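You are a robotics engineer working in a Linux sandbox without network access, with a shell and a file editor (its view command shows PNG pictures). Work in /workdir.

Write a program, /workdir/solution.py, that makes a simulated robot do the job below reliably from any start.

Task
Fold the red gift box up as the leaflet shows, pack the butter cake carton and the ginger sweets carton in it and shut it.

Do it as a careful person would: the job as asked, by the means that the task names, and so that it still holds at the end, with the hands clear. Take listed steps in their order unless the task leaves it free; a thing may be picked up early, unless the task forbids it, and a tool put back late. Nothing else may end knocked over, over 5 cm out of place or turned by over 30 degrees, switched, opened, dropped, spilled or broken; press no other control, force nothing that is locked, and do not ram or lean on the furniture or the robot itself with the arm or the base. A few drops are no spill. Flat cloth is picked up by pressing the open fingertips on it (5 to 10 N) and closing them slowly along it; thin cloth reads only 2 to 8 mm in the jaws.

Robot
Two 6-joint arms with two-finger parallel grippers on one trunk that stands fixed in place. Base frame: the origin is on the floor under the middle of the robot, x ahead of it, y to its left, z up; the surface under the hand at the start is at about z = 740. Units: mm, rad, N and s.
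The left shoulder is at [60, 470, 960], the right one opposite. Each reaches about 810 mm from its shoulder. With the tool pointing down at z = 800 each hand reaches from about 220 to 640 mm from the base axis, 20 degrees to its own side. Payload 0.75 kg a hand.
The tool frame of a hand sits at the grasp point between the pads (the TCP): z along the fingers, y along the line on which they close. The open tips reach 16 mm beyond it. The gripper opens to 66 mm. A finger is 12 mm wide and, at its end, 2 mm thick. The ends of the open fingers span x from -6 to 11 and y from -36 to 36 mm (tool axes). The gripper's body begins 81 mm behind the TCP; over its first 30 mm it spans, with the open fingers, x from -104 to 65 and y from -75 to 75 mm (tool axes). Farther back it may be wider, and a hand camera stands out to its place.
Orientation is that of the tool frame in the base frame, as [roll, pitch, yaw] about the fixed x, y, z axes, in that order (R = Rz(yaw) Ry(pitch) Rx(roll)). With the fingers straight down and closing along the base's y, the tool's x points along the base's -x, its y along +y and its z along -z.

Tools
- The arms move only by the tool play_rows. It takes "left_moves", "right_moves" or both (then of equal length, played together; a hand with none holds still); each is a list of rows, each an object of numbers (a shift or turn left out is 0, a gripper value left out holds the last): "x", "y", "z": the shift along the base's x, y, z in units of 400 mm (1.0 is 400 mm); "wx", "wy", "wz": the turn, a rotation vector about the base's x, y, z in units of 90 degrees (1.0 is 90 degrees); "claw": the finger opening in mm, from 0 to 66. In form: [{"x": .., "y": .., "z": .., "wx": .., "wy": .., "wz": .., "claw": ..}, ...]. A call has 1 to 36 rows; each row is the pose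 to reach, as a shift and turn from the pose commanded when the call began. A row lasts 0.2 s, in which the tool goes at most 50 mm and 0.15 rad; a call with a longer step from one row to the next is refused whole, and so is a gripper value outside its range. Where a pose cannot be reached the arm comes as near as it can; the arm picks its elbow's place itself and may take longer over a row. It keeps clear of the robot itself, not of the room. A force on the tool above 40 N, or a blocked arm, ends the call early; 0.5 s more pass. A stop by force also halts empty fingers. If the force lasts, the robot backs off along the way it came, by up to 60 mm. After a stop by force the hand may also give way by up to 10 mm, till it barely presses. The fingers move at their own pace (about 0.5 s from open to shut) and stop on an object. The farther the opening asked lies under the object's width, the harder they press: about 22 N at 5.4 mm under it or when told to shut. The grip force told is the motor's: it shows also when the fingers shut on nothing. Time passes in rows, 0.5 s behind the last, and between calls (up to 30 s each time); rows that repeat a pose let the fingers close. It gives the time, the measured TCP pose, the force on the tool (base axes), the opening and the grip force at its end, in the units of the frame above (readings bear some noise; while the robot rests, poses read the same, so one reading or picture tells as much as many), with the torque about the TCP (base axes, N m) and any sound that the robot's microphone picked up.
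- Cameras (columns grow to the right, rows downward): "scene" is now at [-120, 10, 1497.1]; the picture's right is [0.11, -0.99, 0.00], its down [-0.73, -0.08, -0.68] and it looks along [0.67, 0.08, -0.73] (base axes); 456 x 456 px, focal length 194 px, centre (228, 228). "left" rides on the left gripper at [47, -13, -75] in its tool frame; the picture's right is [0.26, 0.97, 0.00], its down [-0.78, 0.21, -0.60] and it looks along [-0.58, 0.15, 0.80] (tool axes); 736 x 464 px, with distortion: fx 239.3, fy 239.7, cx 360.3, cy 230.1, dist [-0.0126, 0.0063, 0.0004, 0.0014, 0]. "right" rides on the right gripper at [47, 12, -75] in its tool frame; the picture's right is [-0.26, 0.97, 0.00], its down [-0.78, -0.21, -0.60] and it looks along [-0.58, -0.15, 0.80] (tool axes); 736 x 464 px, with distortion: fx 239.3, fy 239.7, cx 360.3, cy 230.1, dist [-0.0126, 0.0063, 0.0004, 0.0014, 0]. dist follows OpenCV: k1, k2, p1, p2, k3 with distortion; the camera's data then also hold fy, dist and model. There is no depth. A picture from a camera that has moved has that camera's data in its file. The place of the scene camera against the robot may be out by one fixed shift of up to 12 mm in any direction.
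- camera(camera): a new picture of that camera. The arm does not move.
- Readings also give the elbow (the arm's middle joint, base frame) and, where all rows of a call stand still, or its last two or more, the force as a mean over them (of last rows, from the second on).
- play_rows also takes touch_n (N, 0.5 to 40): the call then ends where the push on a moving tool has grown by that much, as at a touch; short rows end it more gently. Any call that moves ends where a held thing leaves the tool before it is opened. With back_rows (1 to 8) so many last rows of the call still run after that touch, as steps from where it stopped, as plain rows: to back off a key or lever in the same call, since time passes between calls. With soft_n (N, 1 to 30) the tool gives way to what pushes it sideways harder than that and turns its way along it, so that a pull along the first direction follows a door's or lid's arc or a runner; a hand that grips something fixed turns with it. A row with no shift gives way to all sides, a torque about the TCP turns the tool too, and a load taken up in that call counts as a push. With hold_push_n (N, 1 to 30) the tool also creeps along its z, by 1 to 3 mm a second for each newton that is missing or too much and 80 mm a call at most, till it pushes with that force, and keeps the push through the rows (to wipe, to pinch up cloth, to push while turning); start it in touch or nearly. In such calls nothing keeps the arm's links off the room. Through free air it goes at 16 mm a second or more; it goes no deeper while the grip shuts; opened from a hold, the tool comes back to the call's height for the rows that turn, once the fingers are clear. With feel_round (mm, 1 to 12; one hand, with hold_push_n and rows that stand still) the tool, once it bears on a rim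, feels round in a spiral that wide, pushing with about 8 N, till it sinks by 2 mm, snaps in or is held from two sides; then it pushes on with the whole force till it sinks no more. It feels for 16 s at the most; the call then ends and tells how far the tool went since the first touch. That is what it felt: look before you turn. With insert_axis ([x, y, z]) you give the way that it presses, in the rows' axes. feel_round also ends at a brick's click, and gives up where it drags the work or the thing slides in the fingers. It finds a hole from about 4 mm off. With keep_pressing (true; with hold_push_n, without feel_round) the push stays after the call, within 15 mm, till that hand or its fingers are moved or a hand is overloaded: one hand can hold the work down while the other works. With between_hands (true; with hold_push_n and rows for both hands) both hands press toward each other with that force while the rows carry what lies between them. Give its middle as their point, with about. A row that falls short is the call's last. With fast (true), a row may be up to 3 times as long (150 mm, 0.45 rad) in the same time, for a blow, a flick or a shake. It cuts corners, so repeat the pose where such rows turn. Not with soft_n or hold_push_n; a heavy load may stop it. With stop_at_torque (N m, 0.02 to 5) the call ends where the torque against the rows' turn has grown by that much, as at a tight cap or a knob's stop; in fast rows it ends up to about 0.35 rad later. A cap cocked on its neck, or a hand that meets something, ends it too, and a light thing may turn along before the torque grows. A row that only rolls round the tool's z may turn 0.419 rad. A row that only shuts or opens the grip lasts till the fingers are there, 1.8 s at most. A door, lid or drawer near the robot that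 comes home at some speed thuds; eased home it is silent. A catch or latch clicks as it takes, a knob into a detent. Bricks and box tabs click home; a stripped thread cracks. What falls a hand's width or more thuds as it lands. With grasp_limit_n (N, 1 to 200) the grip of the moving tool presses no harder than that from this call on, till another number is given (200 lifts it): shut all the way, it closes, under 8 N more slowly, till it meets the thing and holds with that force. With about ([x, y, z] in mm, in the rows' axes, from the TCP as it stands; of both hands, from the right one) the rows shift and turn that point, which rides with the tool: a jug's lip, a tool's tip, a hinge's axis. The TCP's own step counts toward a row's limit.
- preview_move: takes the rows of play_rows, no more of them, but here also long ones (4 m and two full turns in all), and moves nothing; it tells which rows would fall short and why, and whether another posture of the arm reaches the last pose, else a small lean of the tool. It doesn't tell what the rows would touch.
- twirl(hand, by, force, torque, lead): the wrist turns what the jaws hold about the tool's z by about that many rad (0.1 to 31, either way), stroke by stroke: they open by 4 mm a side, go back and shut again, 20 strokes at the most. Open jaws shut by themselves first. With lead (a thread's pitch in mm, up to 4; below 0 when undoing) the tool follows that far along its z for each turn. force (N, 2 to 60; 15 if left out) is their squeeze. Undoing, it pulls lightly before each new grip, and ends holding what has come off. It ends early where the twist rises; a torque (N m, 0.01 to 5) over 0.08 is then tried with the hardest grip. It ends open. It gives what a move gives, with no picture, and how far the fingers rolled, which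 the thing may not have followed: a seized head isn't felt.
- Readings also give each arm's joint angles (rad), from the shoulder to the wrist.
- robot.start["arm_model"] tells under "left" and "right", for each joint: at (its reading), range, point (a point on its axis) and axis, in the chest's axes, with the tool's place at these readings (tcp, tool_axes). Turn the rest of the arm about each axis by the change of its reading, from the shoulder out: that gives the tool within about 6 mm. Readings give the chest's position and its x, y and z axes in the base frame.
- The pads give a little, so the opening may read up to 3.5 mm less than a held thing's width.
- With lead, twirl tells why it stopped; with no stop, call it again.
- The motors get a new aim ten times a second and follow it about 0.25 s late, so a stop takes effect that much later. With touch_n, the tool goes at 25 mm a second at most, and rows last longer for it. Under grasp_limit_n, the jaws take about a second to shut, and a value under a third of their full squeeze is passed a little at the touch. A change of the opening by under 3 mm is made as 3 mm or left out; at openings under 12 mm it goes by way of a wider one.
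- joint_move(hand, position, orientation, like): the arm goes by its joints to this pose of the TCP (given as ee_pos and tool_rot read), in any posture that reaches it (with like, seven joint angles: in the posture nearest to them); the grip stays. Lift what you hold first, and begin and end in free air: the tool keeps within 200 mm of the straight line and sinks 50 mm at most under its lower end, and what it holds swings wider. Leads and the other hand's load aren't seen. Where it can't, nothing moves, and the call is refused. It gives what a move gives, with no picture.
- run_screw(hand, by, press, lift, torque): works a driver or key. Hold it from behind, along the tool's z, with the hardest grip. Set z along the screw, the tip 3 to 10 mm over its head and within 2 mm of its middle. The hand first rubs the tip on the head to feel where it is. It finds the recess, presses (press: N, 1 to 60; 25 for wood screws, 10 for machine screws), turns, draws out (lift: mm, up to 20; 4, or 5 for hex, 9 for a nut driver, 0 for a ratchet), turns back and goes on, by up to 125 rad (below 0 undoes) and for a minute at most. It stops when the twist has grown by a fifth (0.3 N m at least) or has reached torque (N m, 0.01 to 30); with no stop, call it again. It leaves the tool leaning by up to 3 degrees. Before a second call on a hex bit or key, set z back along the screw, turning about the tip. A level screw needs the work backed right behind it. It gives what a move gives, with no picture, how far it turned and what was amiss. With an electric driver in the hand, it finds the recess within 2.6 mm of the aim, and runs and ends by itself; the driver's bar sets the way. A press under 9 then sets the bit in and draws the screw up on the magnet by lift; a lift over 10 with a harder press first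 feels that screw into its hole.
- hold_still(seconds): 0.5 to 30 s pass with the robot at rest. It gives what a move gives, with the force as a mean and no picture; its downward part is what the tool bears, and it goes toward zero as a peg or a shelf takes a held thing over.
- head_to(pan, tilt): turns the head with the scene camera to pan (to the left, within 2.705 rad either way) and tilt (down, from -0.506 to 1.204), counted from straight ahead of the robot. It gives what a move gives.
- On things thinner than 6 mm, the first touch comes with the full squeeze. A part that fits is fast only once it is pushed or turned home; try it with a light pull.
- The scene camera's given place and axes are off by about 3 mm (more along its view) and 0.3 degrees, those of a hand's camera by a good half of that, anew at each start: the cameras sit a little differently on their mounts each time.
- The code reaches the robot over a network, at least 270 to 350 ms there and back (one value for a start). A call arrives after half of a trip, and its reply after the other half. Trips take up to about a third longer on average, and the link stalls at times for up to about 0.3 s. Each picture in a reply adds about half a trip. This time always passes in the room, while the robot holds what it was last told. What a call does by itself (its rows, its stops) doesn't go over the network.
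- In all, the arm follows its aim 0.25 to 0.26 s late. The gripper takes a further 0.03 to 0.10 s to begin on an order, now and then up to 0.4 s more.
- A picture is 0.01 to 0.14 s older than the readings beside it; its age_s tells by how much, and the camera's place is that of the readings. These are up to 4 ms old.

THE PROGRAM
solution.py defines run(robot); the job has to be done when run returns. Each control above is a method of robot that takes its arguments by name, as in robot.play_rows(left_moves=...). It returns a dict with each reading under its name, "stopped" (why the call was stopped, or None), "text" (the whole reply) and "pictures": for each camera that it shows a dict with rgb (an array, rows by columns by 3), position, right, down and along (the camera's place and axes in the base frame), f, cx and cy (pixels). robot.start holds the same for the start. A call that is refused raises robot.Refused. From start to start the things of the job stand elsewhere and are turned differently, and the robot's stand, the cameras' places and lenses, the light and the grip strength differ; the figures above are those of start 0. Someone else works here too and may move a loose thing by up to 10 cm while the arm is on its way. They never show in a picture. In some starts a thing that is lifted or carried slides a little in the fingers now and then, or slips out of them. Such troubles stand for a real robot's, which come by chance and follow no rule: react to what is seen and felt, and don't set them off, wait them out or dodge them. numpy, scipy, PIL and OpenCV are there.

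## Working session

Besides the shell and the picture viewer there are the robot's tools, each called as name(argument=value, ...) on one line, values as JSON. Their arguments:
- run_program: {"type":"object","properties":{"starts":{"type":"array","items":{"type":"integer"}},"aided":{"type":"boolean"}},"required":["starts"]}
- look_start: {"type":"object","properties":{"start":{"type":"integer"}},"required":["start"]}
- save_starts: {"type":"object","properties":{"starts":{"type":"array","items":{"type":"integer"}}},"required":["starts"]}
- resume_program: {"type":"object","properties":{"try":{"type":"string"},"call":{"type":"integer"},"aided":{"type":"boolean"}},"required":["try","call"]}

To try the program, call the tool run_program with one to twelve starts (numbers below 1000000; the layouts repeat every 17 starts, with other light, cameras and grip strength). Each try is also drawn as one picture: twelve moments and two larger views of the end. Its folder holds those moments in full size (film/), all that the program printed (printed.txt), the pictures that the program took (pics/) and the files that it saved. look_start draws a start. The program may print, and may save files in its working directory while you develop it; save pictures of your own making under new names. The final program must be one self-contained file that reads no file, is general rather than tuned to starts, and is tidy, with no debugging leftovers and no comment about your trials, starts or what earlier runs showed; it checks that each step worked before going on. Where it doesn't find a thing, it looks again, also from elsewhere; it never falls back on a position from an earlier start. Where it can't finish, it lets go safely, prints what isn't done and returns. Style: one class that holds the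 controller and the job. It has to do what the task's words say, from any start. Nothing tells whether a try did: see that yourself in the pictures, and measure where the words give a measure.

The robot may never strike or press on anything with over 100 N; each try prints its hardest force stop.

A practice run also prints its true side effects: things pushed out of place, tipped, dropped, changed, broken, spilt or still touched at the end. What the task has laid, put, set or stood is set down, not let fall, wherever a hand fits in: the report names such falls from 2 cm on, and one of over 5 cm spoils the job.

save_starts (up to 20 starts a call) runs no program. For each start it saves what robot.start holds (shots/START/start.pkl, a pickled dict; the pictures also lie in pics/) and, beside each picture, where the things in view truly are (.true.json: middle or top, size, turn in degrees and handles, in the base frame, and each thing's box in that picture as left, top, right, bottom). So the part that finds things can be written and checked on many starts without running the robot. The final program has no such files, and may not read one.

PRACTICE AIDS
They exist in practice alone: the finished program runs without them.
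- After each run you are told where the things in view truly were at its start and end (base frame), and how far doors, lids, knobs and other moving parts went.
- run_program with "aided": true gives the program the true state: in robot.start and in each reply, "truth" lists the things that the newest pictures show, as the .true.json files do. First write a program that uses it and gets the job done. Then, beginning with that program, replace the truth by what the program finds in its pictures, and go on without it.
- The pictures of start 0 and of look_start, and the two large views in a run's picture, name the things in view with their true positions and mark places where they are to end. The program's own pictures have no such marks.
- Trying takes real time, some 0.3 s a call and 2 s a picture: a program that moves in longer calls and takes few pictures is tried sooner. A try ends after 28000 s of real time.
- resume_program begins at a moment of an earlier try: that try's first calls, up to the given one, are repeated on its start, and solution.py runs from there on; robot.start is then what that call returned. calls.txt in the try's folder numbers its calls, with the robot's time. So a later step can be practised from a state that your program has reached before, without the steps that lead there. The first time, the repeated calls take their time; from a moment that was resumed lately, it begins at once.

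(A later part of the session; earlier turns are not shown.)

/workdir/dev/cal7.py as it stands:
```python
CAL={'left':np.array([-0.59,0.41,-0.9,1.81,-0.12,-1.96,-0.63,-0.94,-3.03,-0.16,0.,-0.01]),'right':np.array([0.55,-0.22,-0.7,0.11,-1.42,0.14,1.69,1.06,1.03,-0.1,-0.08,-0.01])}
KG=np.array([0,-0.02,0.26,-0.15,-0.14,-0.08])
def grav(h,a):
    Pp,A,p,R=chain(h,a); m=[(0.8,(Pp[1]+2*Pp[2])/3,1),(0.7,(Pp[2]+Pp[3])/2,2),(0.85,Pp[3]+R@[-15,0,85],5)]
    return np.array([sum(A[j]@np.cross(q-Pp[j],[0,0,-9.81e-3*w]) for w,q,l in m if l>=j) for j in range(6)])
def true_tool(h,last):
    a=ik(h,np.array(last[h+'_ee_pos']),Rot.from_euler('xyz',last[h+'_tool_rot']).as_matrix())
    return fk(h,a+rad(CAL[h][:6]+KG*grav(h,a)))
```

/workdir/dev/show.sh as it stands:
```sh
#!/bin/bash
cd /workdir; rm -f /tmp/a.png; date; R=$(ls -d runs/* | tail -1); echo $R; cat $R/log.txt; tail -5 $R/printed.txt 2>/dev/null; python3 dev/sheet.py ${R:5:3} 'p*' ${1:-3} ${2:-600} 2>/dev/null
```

resume_program(try="049_start7", call=144, aided=true)

```text
start 7: the program ran to its end; ended at 361 s after 15 calls; force stops 0; side effects: month box right front ear is still touched; month box right back ear is still touched; month box left inner is still touched; month box right dust is still touched; picture: runs/051_start7/film.png
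truly, at the start (base frame, mm): red gift box middle [339.0, 1.0, 741.0], turned -92.0 degrees; butter cake carton middle [371.0, 411.0, 750.0], turned -48.0 degrees; red gift box inside top [343.0, 1.0, 743.0], turned -92.0 degrees; ginger sweets carton middle [403.0, -257.0, 749.0], turned -180.0 degrees; red gift box right outer wall middle [334.0, -124.0, 741.0], turned to -0.0 degrees (shut 90.0, open 0.0); red gift box right wall top middle [333.0, -158.0, 741.0], turned to 0.0 degrees (shut 90.0, open 0.0); red gift box right back ear middle [421.0, -117.0, 741.0], turned to 0.0 degrees (shut 90.0, open 0.0); red gift box right front ear middle [248.0, -110.0, 741.0], turned to -0.0 degrees (shut 90.0, open 0.0); red gift box right inner wall middle [331.0, -193.0, 741.0], turned to 0.0 degrees (shut 90.0, open 0.0); red gift box back wall middle [427.0, -2.0, 741.0], turned to -0.0 degrees (shut 90.0, open 0.0); red gift box front wall middle [251.0, 5.0, 741.0], turned to 0.0 degrees (shut 90.0, open 0.0); red gift box left outer wall middle [344.0, 126.0, 741.0], turned to -0.0 degrees (shut 90.0, open 0.0); red gift box left wall top middle [345.0, 161.0, 741.0], turned to 0.0 degrees (shut 90.0, open 0.0); red gift box left inner wall middle [346.0, 195.0, 741.0], turned to 0.0 degrees (shut 90.0, open 0.0); red gift box left front ear middle [257.0, 120.0, 741.0], turned to -0.0 degrees (shut 90.0, open 0.0); red gift box right lid wing middle [510.0, -111.0, 741.0], turned to 0.0 degrees (shut 90.0, open 0.0)
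truly, at the end (base frame, mm): red gift box middle [392.0, 36.0, 741.0], turned -99.0 degrees; butter cake carton middle [371.0, 411.0, 750.0], turned -48.0 degrees; red gift box inside top [396.0, 35.0, 743.0], turned -99.0 degrees; ginger sweets carton middle [403.0, -257.0, 749.0], turned -180.0 degrees; red gift box left outer wall middle [406.0, 128.0, 773.0], turned to 89.0 degrees (shut 90.0, open 0.0); red gift box left inner wall middle [404.0, 115.0, 775.0], turned to 87.1 degrees (shut 90.0, open 0.0); red gift box left front ear middle [374.0, 129.0, 772.0], turned to 89.6 degrees (shut 90.0, open 0.0); red gift box left wall top middle [406.0, 125.0, 805.0], turned to 80.9 degrees (shut 90.0, open 0.0); red gift box left back ear middle [436.0, 120.0, 771.0], turned to 89.5 degrees (shut 90.0, open 0.0); red gift box right back ear middle [408.0, -58.0, 771.0], turned to 90.7 degrees (shut 90.0, open 0.0); red gift box right front ear middle [347.0, -47.0, 772.0], turned to 93.9 degrees (shut 90.0, open 0.0); red gift box right outer wall middle [372.0, -88.0, 742.0], turned to 0.1 degrees (shut 90.0, open 0.0); red gift box right lid wing middle [446.0, -80.0, 857.0], turned to -2.4 degrees (shut 90.0, open 0.0); red gift box right wall top middle [367.0, -122.0, 742.0], turned to 0.2 degrees (shut 90.0, open 0.0); red gift box front wall middle [336.0, 44.0, 773.0], turned to 89.3 degrees (shut 90.0, open 0.0); red gift box back wall middle [447.0, 27.0, 773.0], turned to 91.2 degrees (shut 90.0, open 0.0)
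truly, parts that move: red gift box right outer wall turns from 90 (shut) to 0 (open) degrees: -0 at the start, -0 to 0.1 on the way, 0.1 at the end; red gift box right wall top turns from 90 (shut) to 0 (open) degrees: 0 at the start, 0 to 0.2 on the way, 0.2 at the end; red gift box right back ear turns from 90 (shut) to 0 (open) degrees: 0 at the start, 0 to 90.7 on the way, 90.7 at the end; red gift box right front ear turns from 90 (shut) to 0 (open) degrees: -0 at the start, -0 to 93.9 on the way, 93.9 at the end; red gift box right inner wall turns from 90 (shut) to 0 (open) degrees: 0 at the start, 0 to 0 on the way, -0 at the end; red gift box back wall turns from 90 (shut) to 0 (open) degrees: -0 at the start, -0 to 91.4 on the way, 91.2 at the end; red gift box front wall turns from 90 (shut) to 0 (open) degrees: 0 at the start, 0 to 89.5 on the way, 89.3 at the end; red gift box left outer wall turns from 90 (shut) to 0 (open) degrees: -0 at the start, -0 to 93 on the way, 89 at the end
```

```bash
cd /workdir && dev/show.sh 1 700
```

```text
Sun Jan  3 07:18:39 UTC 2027
runs/051_start7
145 55 [87.6, 92.2, 31.8, 89.3, 91.2, 89.4, 89.4] [-37.8  32.9] [-70.2  64. ] | [0 0 1] -99 t0 40.3
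146 47 [88.3, 95.7, 37.6, 89.3, 91.2, 89.4, 89.4] [-43.3  24. ] [-69.9  60.8] | [0 0 1] -99 t0 40.3
147 40 [88.6, 97.8, 41.8, 89.3, 91.2, 89.4, 89.5] [-47.9  18.8] [-69.9  58.4] | [0 0 1] -99 t0 40.2
148 rel [88.5, 96.9, 39.9, 89.3, 91.2, 89.4, 89.4] [-45.8  21. ] [-70.1  58.5] | [0 0 1] -99 t0 40.2
149 lift [50.1, 55.2, 35.9, 89.4, 91.3, 89.4, 87.6] [-84.9  94.2] [-149.6   78.9] | [0 0 2] -99 t0 43.2
150 up [82.5, 55.1, 35.8, 89.4, 91.3, 89.4, 89.2] [-36.6  75.5] [-75.6  81.8] | [0 0 2] -99 t0 39.4
151 on [86.9, 74.0, 45.1, 89.4, 91.3, 89.4, 89.4] [-36.1  40.2] [-67.4  61.3] | [0 0 2] -99 t0 32.5
152 b [87.9, 79.1, 71.5, 89.4, 91.3, 89.4, 89.4] [-57.5  14.6] [-67.   39.1] | [0 0 1] -99 t0 29.9
153 d [89.0, 84.8, 81.4, 89.3, 91.2, 89.4, 89.5] [-72.2   6.9] [-74.5  29.9] | [0 0 1] -99 t0 21.4
154 e [89.0, 84.8, 81.5, 89.3, 91.2, 89.4, 89.5] [-72.3   6.9] [-76.2  29. ] | [0 0 1] -99 t0 18.7
155 e2 [89.0, 84.5, 81.9, 89.3, 91.2, 89.4, 89.5] [-72.4   6.9] [-76.9  28.9] | [0 0 1] -99 t0 18.6
156 f [89.8, 79.3, 88.7, 89.2, 91.1, 89.6, 89.5] [-74.1   6.8] [-78.9  29. ] | [0 0 1] -99 t0 17.0
157 full [89.8, 78.7, 89.5, 89.2, 91.1, 89.6, 89.5] [-74.3   6.9] [-84.2  28.8] | [0 0 1] -99 t0 16.8
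158 push [89.3, 78.9, 90.0, 89.2, 91.1, 89.6, 89.5] [-75.1   6.9] [-84.6  28.6] | [0 0 1] -99 t0 16.6
159 open [89.0, 80.9, 87.1, 89.3, 91.2, 89.6, 89.5] [-74.1   6.9] [-73.9  22.6] | [0 0 1] -99 t0 30.7
```

```bash
cd /workdir; ls; ls dev; wc -l dev/*.py | tail -60
```

```text
dev
pics
runs
shots
solution.py
start0
ba.py
ba2.py
cal7.py
cam.py
dz.py
e1.py
e10.py
e11.py
e12.py
e13.py
e14.py
e15.py
e16.py
e17.py
e18.py
e19.py
e2.py
e20.py
e21.py
e22.py
e23.py
e24.py
e25.py
e26.py
e27.py
e28.py
e29.py
e3.py
e30.py
e31.py
e32.py
e33.py
e4.py
e5.py
e6.py
e7.py
e8.py
e9.py
fake.py
flat.py
geo.py
kin.py
lag.py
lib0.py
lib1.py
mk.sh
ops.py
opt.py
sheet.py
show.sh
   12 dev/ba.py
   46 dev/ba2.py
    8 dev/cal7.py
   17 dev/cam.py
   14 dev/dz.py
   13 dev/e1.py
   12 dev/e10.py
   23 dev/e11.py
   21 dev/e12.py
   14 dev/e13.py
   21 dev/e14.py
   18 dev/e15.py
   20 dev/e16.py
   25 dev/e17.py
   23 dev/e18.py
   11 dev/e19.py
   29 dev/e2.py
   15 dev/e20.py
   11 dev/e21.py
   13 dev/e22.py
   14 dev/e23.py
   13 dev/e24.py
   16 dev/e25.py
   19 dev/e26.py
   22 dev/e27.py
   16 dev/e28.py
   20 dev/e29.py
   13 dev/e3.py
   12 dev/e30.py
   33 dev/e31.py
   16 dev/e32.py
   24 dev/e33.py
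    9 dev/e4.py
   21 dev/e5.py
    9 dev/e6.py
   40 dev/e7.py
   18 dev/e8.py
   31 dev/e9.py
   50 dev/fake.py
   59 dev/flat.py
   64 dev/geo.py
   45 dev/kin.py
   13 dev/lag.py
   38 dev/lib0.py
  122 dev/lib1.py
   37 dev/ops.py
   56 dev/opt.py
   22 dev/sheet.py
 1218 total
```

```bash
cd /workdir; cat dev/lib1.py dev/ops.py; cat dev/mk.sh dev/show.sh
```

```text
import pickle, json, time, base64
np.set_printoptions(suppress=True,linewidth=200,precision=1)
HANDS=('left','right'); BAND=rad([.19,1.04,.48,.22,.22,.24]); TIP=np.array([2.5,0,15.])
SHORT={'front wall':'F','back wall':'B','lid':'L','tuck flap':'T','left front ear':'lfe','right front ear':'rfe','left back ear':'lbe','right back ear':'rbe','left outer wall':'lo','left wall top':'lt','left inner wall':'li','right outer wall':'ro','right wall top':'rt','right inner wall':'ri','left lid wing':'lw','right lid wing':'rw'}
STATE=None
def log(*a):
    with open('log.txt','a') as f: print(*a,file=f)
class Dev:
    def __init__(s, robot):
        s.robot=robot; s.last=robot.start; s.calls=0; s.n=0; s.ang={}; s.things={}
        if STATE: s.__dict__.update(pickle.loads(base64.b64decode(STATE)))
        else:
            s.cmd={h:s.read(h) for h in HANDS}; s.des={h:(*s.true(h),66.) for h in HANDS}
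            s.slack={h:np.zeros(6) for h in HANDS}; s.bias={h:np.zeros(6) for h in HANDS}
            s.q={h:s.joints(h)+s.err(h,s.joints(h)) for h in HANDS}
            s.note(robot.start); s.frame()
            for h in HANDS: s.jump(h,s.des[h])
    def note(s,r):
        for t in r.get('truth',[]):
            n=t['name'].replace('red gift box ','')
            if n in SHORT: s.ang[SHORT[n]]=t['now']
            s.things[n]=t
        s.seen=[SHORT[t['name'][13:]] for t in r.get('truth',[]) if 'now' in t]
    def frame(s):
        b=s.things['red gift box']; s.c=np.array([*b['centre'][:2],740.]); s.B=Rz(rad(b['yaw']))
    def call(s,name,**kw):
        r=getattr(s.robot,name)(**kw); s.calls+=1; s.note(r)
        if 'left_ee_pos' in r: s.last={k:v for k,v in r.items() if k!='pictures'}
        return r
    def save(s): pickle.dump({k:v for k,v in s.__dict__.items() if k!='robot'},open(f's{s.calls:03d}.st','wb'))
    def read(s,h): return np.array(s.last[h+'_ee_pos'],float),Rot.from_euler('xyz',s.last[h+'_tool_rot']).as_matrix()
    def near(s,h,p,R,q):
        c=[ik(h,p,R,f) for f in (0,1)]
        assert c[0] is not None and wdist(h,p,R)<602,('reach',h,p,wdist(h,p,R))
        for a in c: a[3:]+=np.round((q-a)[3:]/(2*np.pi))*2*np.pi
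        return min(c,key=lambda a:abs(a-q).sum())
    def joints(s,h): return s.near(h,*s.read(h),signed(h,s.last[h+'_joint angles']))
    def err(s,h,a): return rad(CAL[h][:6]+KG*grav(h,a))
    def order(s,h,q): return q-s.err(h,q)+BAND*s.slack[h]-rad([0,1.15,-.24,0,-.04,0]+grav(h,q)*[0,0,.2,.43,.38,.2])
    def give(s,h,q,F):
        Pp,A,p,R=chain(h,q); return np.cross(A,p+R@TIP-Pp)@F/1000/[90,180,270,90,70,25]
    def true(s,h):
        a=s.joints(h); return fk(h,a+s.err(h,a))
    def P(s,p,az,tilt,roll=0,claw=0,f=0,F=(0,0,0)):
        """pose from box frame point for finger f (0 middle, +-1 finger at +-y)"""
        R=s.B@aim(az,tilt,roll); o=TIP+[0,f*claw/2,0]
        return (s.c+s.B@np.array(p,float)-R@o,R,claw,o,s.B@np.array(F,float))
    def tip(s,h,o=TIP):
        p,R=s.true(h); return s.B.T@(p+R@o-s.c)
    def go(s,left=None,right=None,v=20,learn=0,tag='',quiet=False,**kw):
        told=[h for h,g in(('left',left),('right',right)) if g is not None]
        W={h:([s.des[h]] if g is None else [g] if isinstance(g,tuple) else list(g)) for h,g in(('left',left),('right',right))}
        m=max(map(len,W.values())); W={h:[s.des[h]]+w+[w[-1]]*(m-len(w)) for h,w in W.items()}
        path={h:[] for h in W}
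        for k in range(m):
            n=1
            for h,w in W.items():
                a,b=w[k],w[k+1]; ang=np.linalg.norm(rotvec(b[1]@a[1].T))
                n=max(n,int(np.ceil(np.linalg.norm(b[0]-a[0])/v-1e-6)),int(np.ceil(ang/min(.09,v/100))))
            for h,w in W.items():
                a,b=w[k],w[k+1]; o=b[3] if len(b)>3 else TIP; r=rotvec(b[1]@a[1].T)
                for f in np.arange(1,n+1)/n:
                    R=rotmat(r*f)@a[1]; path[h].append(((a[0]+a[1]@o)*(1-f)+(b[0]+b[1]@o)*f-R@o,R,a[2]*(1-f)+b[2]*f,(a[4] if len(a)>4 else 0)*(1-f)+(b[4] if len(b)>4 else np.zeros(3))*f))
        cm={h:[] for h in W}
        for h in W:
            for p,R,c,F in path[h]:
                q=s.near(h,p,R,s.q[h])
                assert (q>LO).all() and (q<HI).all(),('limit',h,np.degrees(q))
                if abs(q-s.q[h]).max()>.4: log('fast joint',h,np.degrees(q))
                s.slack[h]=np.clip(s.slack[h]+(q-s.q[h])/rad(.2),-1,1); s.q[h]=q
                pc,Rc=fk(h,s.order(h,q)+s.give(h,q,F))
                cm[h].append((pc-s.bias[h][:3],Rc@rotmat(-s.bias[h][3:]),c))
            s.des[h]=W[h][-1]
        stops=0
        while cm[h]:
            prev={k:s.cmd[k] for k in W}; rows={k:[] for k in W}
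            for i in range(len(cm[h])):
                n=max(int(max(np.linalg.norm(cm[k][i][0]-prev[k][0])/48,np.linalg.norm(rotvec(cm[k][i][1]@prev[k][1].T))/.145))+1 for k in W)
                for k in W:
                    a,b=prev[k],cm[k][i]; prev[k]=b
                    rows[k]+=[(a[0]+(b[0]-a[0])*f,rotmat(rotvec(b[1]@a[1].T)*f)@a[1],b[2]) for f in np.arange(1,n+1)/n]
            args={}
            for k in W:
                p0,R0=s.cmd[k]
                args[k+'_moves']=[dict(zip(('x','y','z','wx','wy','wz','claw'),map(float,np.r_[(p-p0)/400,rotvec(R@R0.T)/(np.pi/2),min(66,c)]))) for p,R,c in rows[k][:36]]
                s.cmd[k]=rows[k][:36][-1][:2]
            r=s.call('play_rows',**args,**kw); done=36
            extra=[l for l in r['text'].split('\n') if not l.startswith(('left_','right_','time','chest','head','left joints','right joints','stops so far'))]
            if extra: log('!!',[e[:110] for e in extra])
            if r['stopped'] and 'left the tool' in r['text'] and stops<6:
                import re; stops+=1; done=int(re.search(r'row (\d+)',r['text'])[1])-1
                for k in W: s.cmd[k]=s.read(k)
            elif r['stopped'] or 'out of reach' in r['text']: raise SystemExit
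            cm={k:rows[k][done:] for k in W}
        out=[]
        for h in told:
            p,R=s.true(h); d=s.des[h]; o=d[3] if len(d)>3 else TIP
            e=np.r_[p-d[0],rotvec(d[1].T@R)]
            if learn: s.bias[h]+=learn*e
            out+=[h[0].upper(),s.tip(h,o),'e',s.B.T@(p+R@o-d[0]-d[1]@o),'F',(s.B.T@s.last[h+'_contact_force']).round().astype(int)]
        if not quiet: log(s.calls,tag,*out,s.state())
        s.save(); return r
    def jump(s,h,g,flip=False):
        q=ik(h,g[0],g[1],flip); s.slack[h]=np.clip(s.slack[h]+(q-s.q[h])/rad(.2),-1,1); s.q[h]=q; s.bias[h]=np.zeros(6)
        qc=s.order(h,q); p,R=fk(h,qc); k=SIGN[h]; t=s.last['time']
        r=s.call('joint_move',hand=h,position=p.tolist(),orientation=Rot.from_matrix(R).as_euler('xyz').tolist(),like=[k*qc[0],qc[1],0.,qc[2],k*qc[3],qc[4],k*qc[5]])
        s.cmd[h]=(p,R); s.des[h]=(g[0],g[1],s.des[h][2])
        0 and log(s.calls,'jump',h,round(s.last['time']-t,1),np.degrees(s.joints(h)-qc).round(2).tolist(),s.slack[h],[l for l in r['text'].split('\n') if not l.startswith(('left','right','time','chest','head'))]); s.save()
    def state(s):
        b=s.things['red gift box']
        return '| %s %d t%d '%((s.B.T@(b['centre']-s.c)).round().astype(int),b['yaw'],b['tilt'])+' '.join(f'{k}={s.ang[k]:.0f}' for k in s.changed())
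    def changed(s):
        old=s.__dict__.setdefault('told',{}); c=[k for k in SHORT.values() if k in s.seen and abs(s.ang[k]-old.get(k,0))>.7]
        old.update({k:s.ang[k] for k in c}); return c
    def settle(s,n=2,**kw):
        s.go(**kw,learn=.8,quiet=True)
        for i in range(n): s.go(**{h:s.des[h] for h in HANDS if h in kw},learn=.6,quiet=i<n-1)
    def wait(s,t): s.call('hold_still',seconds=t); log(s.calls,'wait',t,s.state()); s.save()
    def pic(s,cam,tag=''):
        r=s.call('camera',camera=cam); r['last']=s.last; r['cmd']=s.cmd
        pickle.dump(r,open(f'p{s.calls:03d}_{cam}{tag}.pkl','wb')); s.save()
        return r
def cs(a): return np.cos(rad(a)),np.sin(rad(a))
def HP(d,h,x,y,az,tilt,roll,c=0,N=0,dz=0):
    z=(6 if h=="right" else 4)+5*abs(cs(roll)[0])*cs(tilt)[1]
    return d.P([x,y,z+dz],az,tilt,roll,c,F=(0,0,-N))
def hold(d,h,x,y,az,tilt=35,roll=0,z0=24,N=10,c=0):
    H=lambda N=0,dz=0:HP(d,h,x,y,az,tilt,roll,c,N,dz)
    d.go(**{h:H(0,z0)},quiet=True)
    d.go(**{h:[H(0,2)]+[H(N*k/4) for k in(1,2,3,4)]},v=8,tag='hold')
def up(d,h,dz=40,**k):
    g=d.des[h]; d.go(**{h:[(*g[:4],g[4]/2),(*g[:4],g[4]*0),(g[0]+[0,0,dz],*g[1:4],g[4]*0)]},v=15,**k)
def kf(K,a): K=np.array(K,float); return [np.interp(a,K[:,0],K[:,i]) for i in range(1,K.shape[1])]
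def M(h,p,az,t,r,c=0,f=0,F=(0,0,0)):
    m=[-1,1,1]
    return (p,az,t,r,c,f,F) if h=='left' else (np.multiply(p,m),180-az,t,-r,c,-f,np.multiply(F,m))
def ear(d,h,k,K):
    A=dict(d.ang); a0=d.ang[h[0]+k[1:]]
    def W(a,gap=0,N=0,dp=(0,0,0)):
        o=kf(K,a); p,n=against(k,dict(A,**{k:a}),-130,74 if k[1]=='b' else -74,aim(*o),gap=gap); return d.P(*M(h,p+dp,*o,F=n*N))
    go=lambda w,**kw:d.go(**{h:w},**kw)
    go([W(a0,10,dp=(-45,-30 if k[1]=='b' else 0,60)),W(a0,10,dp=(-40,0,10)),W(a0,8)],v=25,quiet=True)
    go([W(a,0,1+a/90) for a in(0,20,40,60,75,90,110,130,150)],v=9,quiet=True)
    go([W(a,0,3) for a in(160,168)],v=5,tag=168)
    go([W(a) for a in(150,130,110,90)]+[W(80,5),W(80,5,dp=(-60,0,60))],v=14,tag='out')
def via(d,h,G,n=6):
    """poses leading through G with the wrist joints interpolated"""
    q0=d.q[h].copy(); c0=d.des[h][2]; out=[]
    for g in G:
        q1=ik(h,g[0],g[1]); p,R=fk(h,q0); a=p+R@TIP; b=g[0]+g[1]@TIP
        for f in np.arange(1,n)/n:
            q=q0+(q1-q0)*f
            for _ in range(12):
                Pp,A,p,R=chain(h,q); t=p+R@TIP; Jm=np.cross(A,t-Pp)[:3].T
                q[:3]+=Jm.T@np.linalg.solve(Jm@Jm.T+400*np.eye(3),a+(b-a)*f-t); q[2]=max(q[2],rad(33))
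            out.append((*fk(h,q),c0+(g[2]-c0)*f))
        out.append(g); q0=q1; c0=g[2]
    return out
def travel(d,v=40,**k): d.go(**{h:via(d,h,G) for h,G in k.items()},v=v,quiet=True)
#!/bin/bash
# mk.sh exp.py [run call]
cd /workdir; cat dev/kin.py dev/geo.py dev/cal7.py dev/lib1.py dev/ops.py > solution.py
if [ -n "$2" ]; then echo "STATE='$(base64 -w0 $(ls -d runs/$2*)/s$(printf %03d $3).st)'" >> solution.py; fi
cat dev/$1 >> solution.py; date
#!/bin/bash
cd /workdir; rm -f /tmp/a.png; date; R=$(ls -d runs/* | tail -1); echo $R; cat $R/log.txt; tail -5 $R/printed.txt 2>/dev/null; python3 dev/sheet.py ${R:5:3} 'p*' ${1:-3} ${2:-600} 2>/dev/null
```

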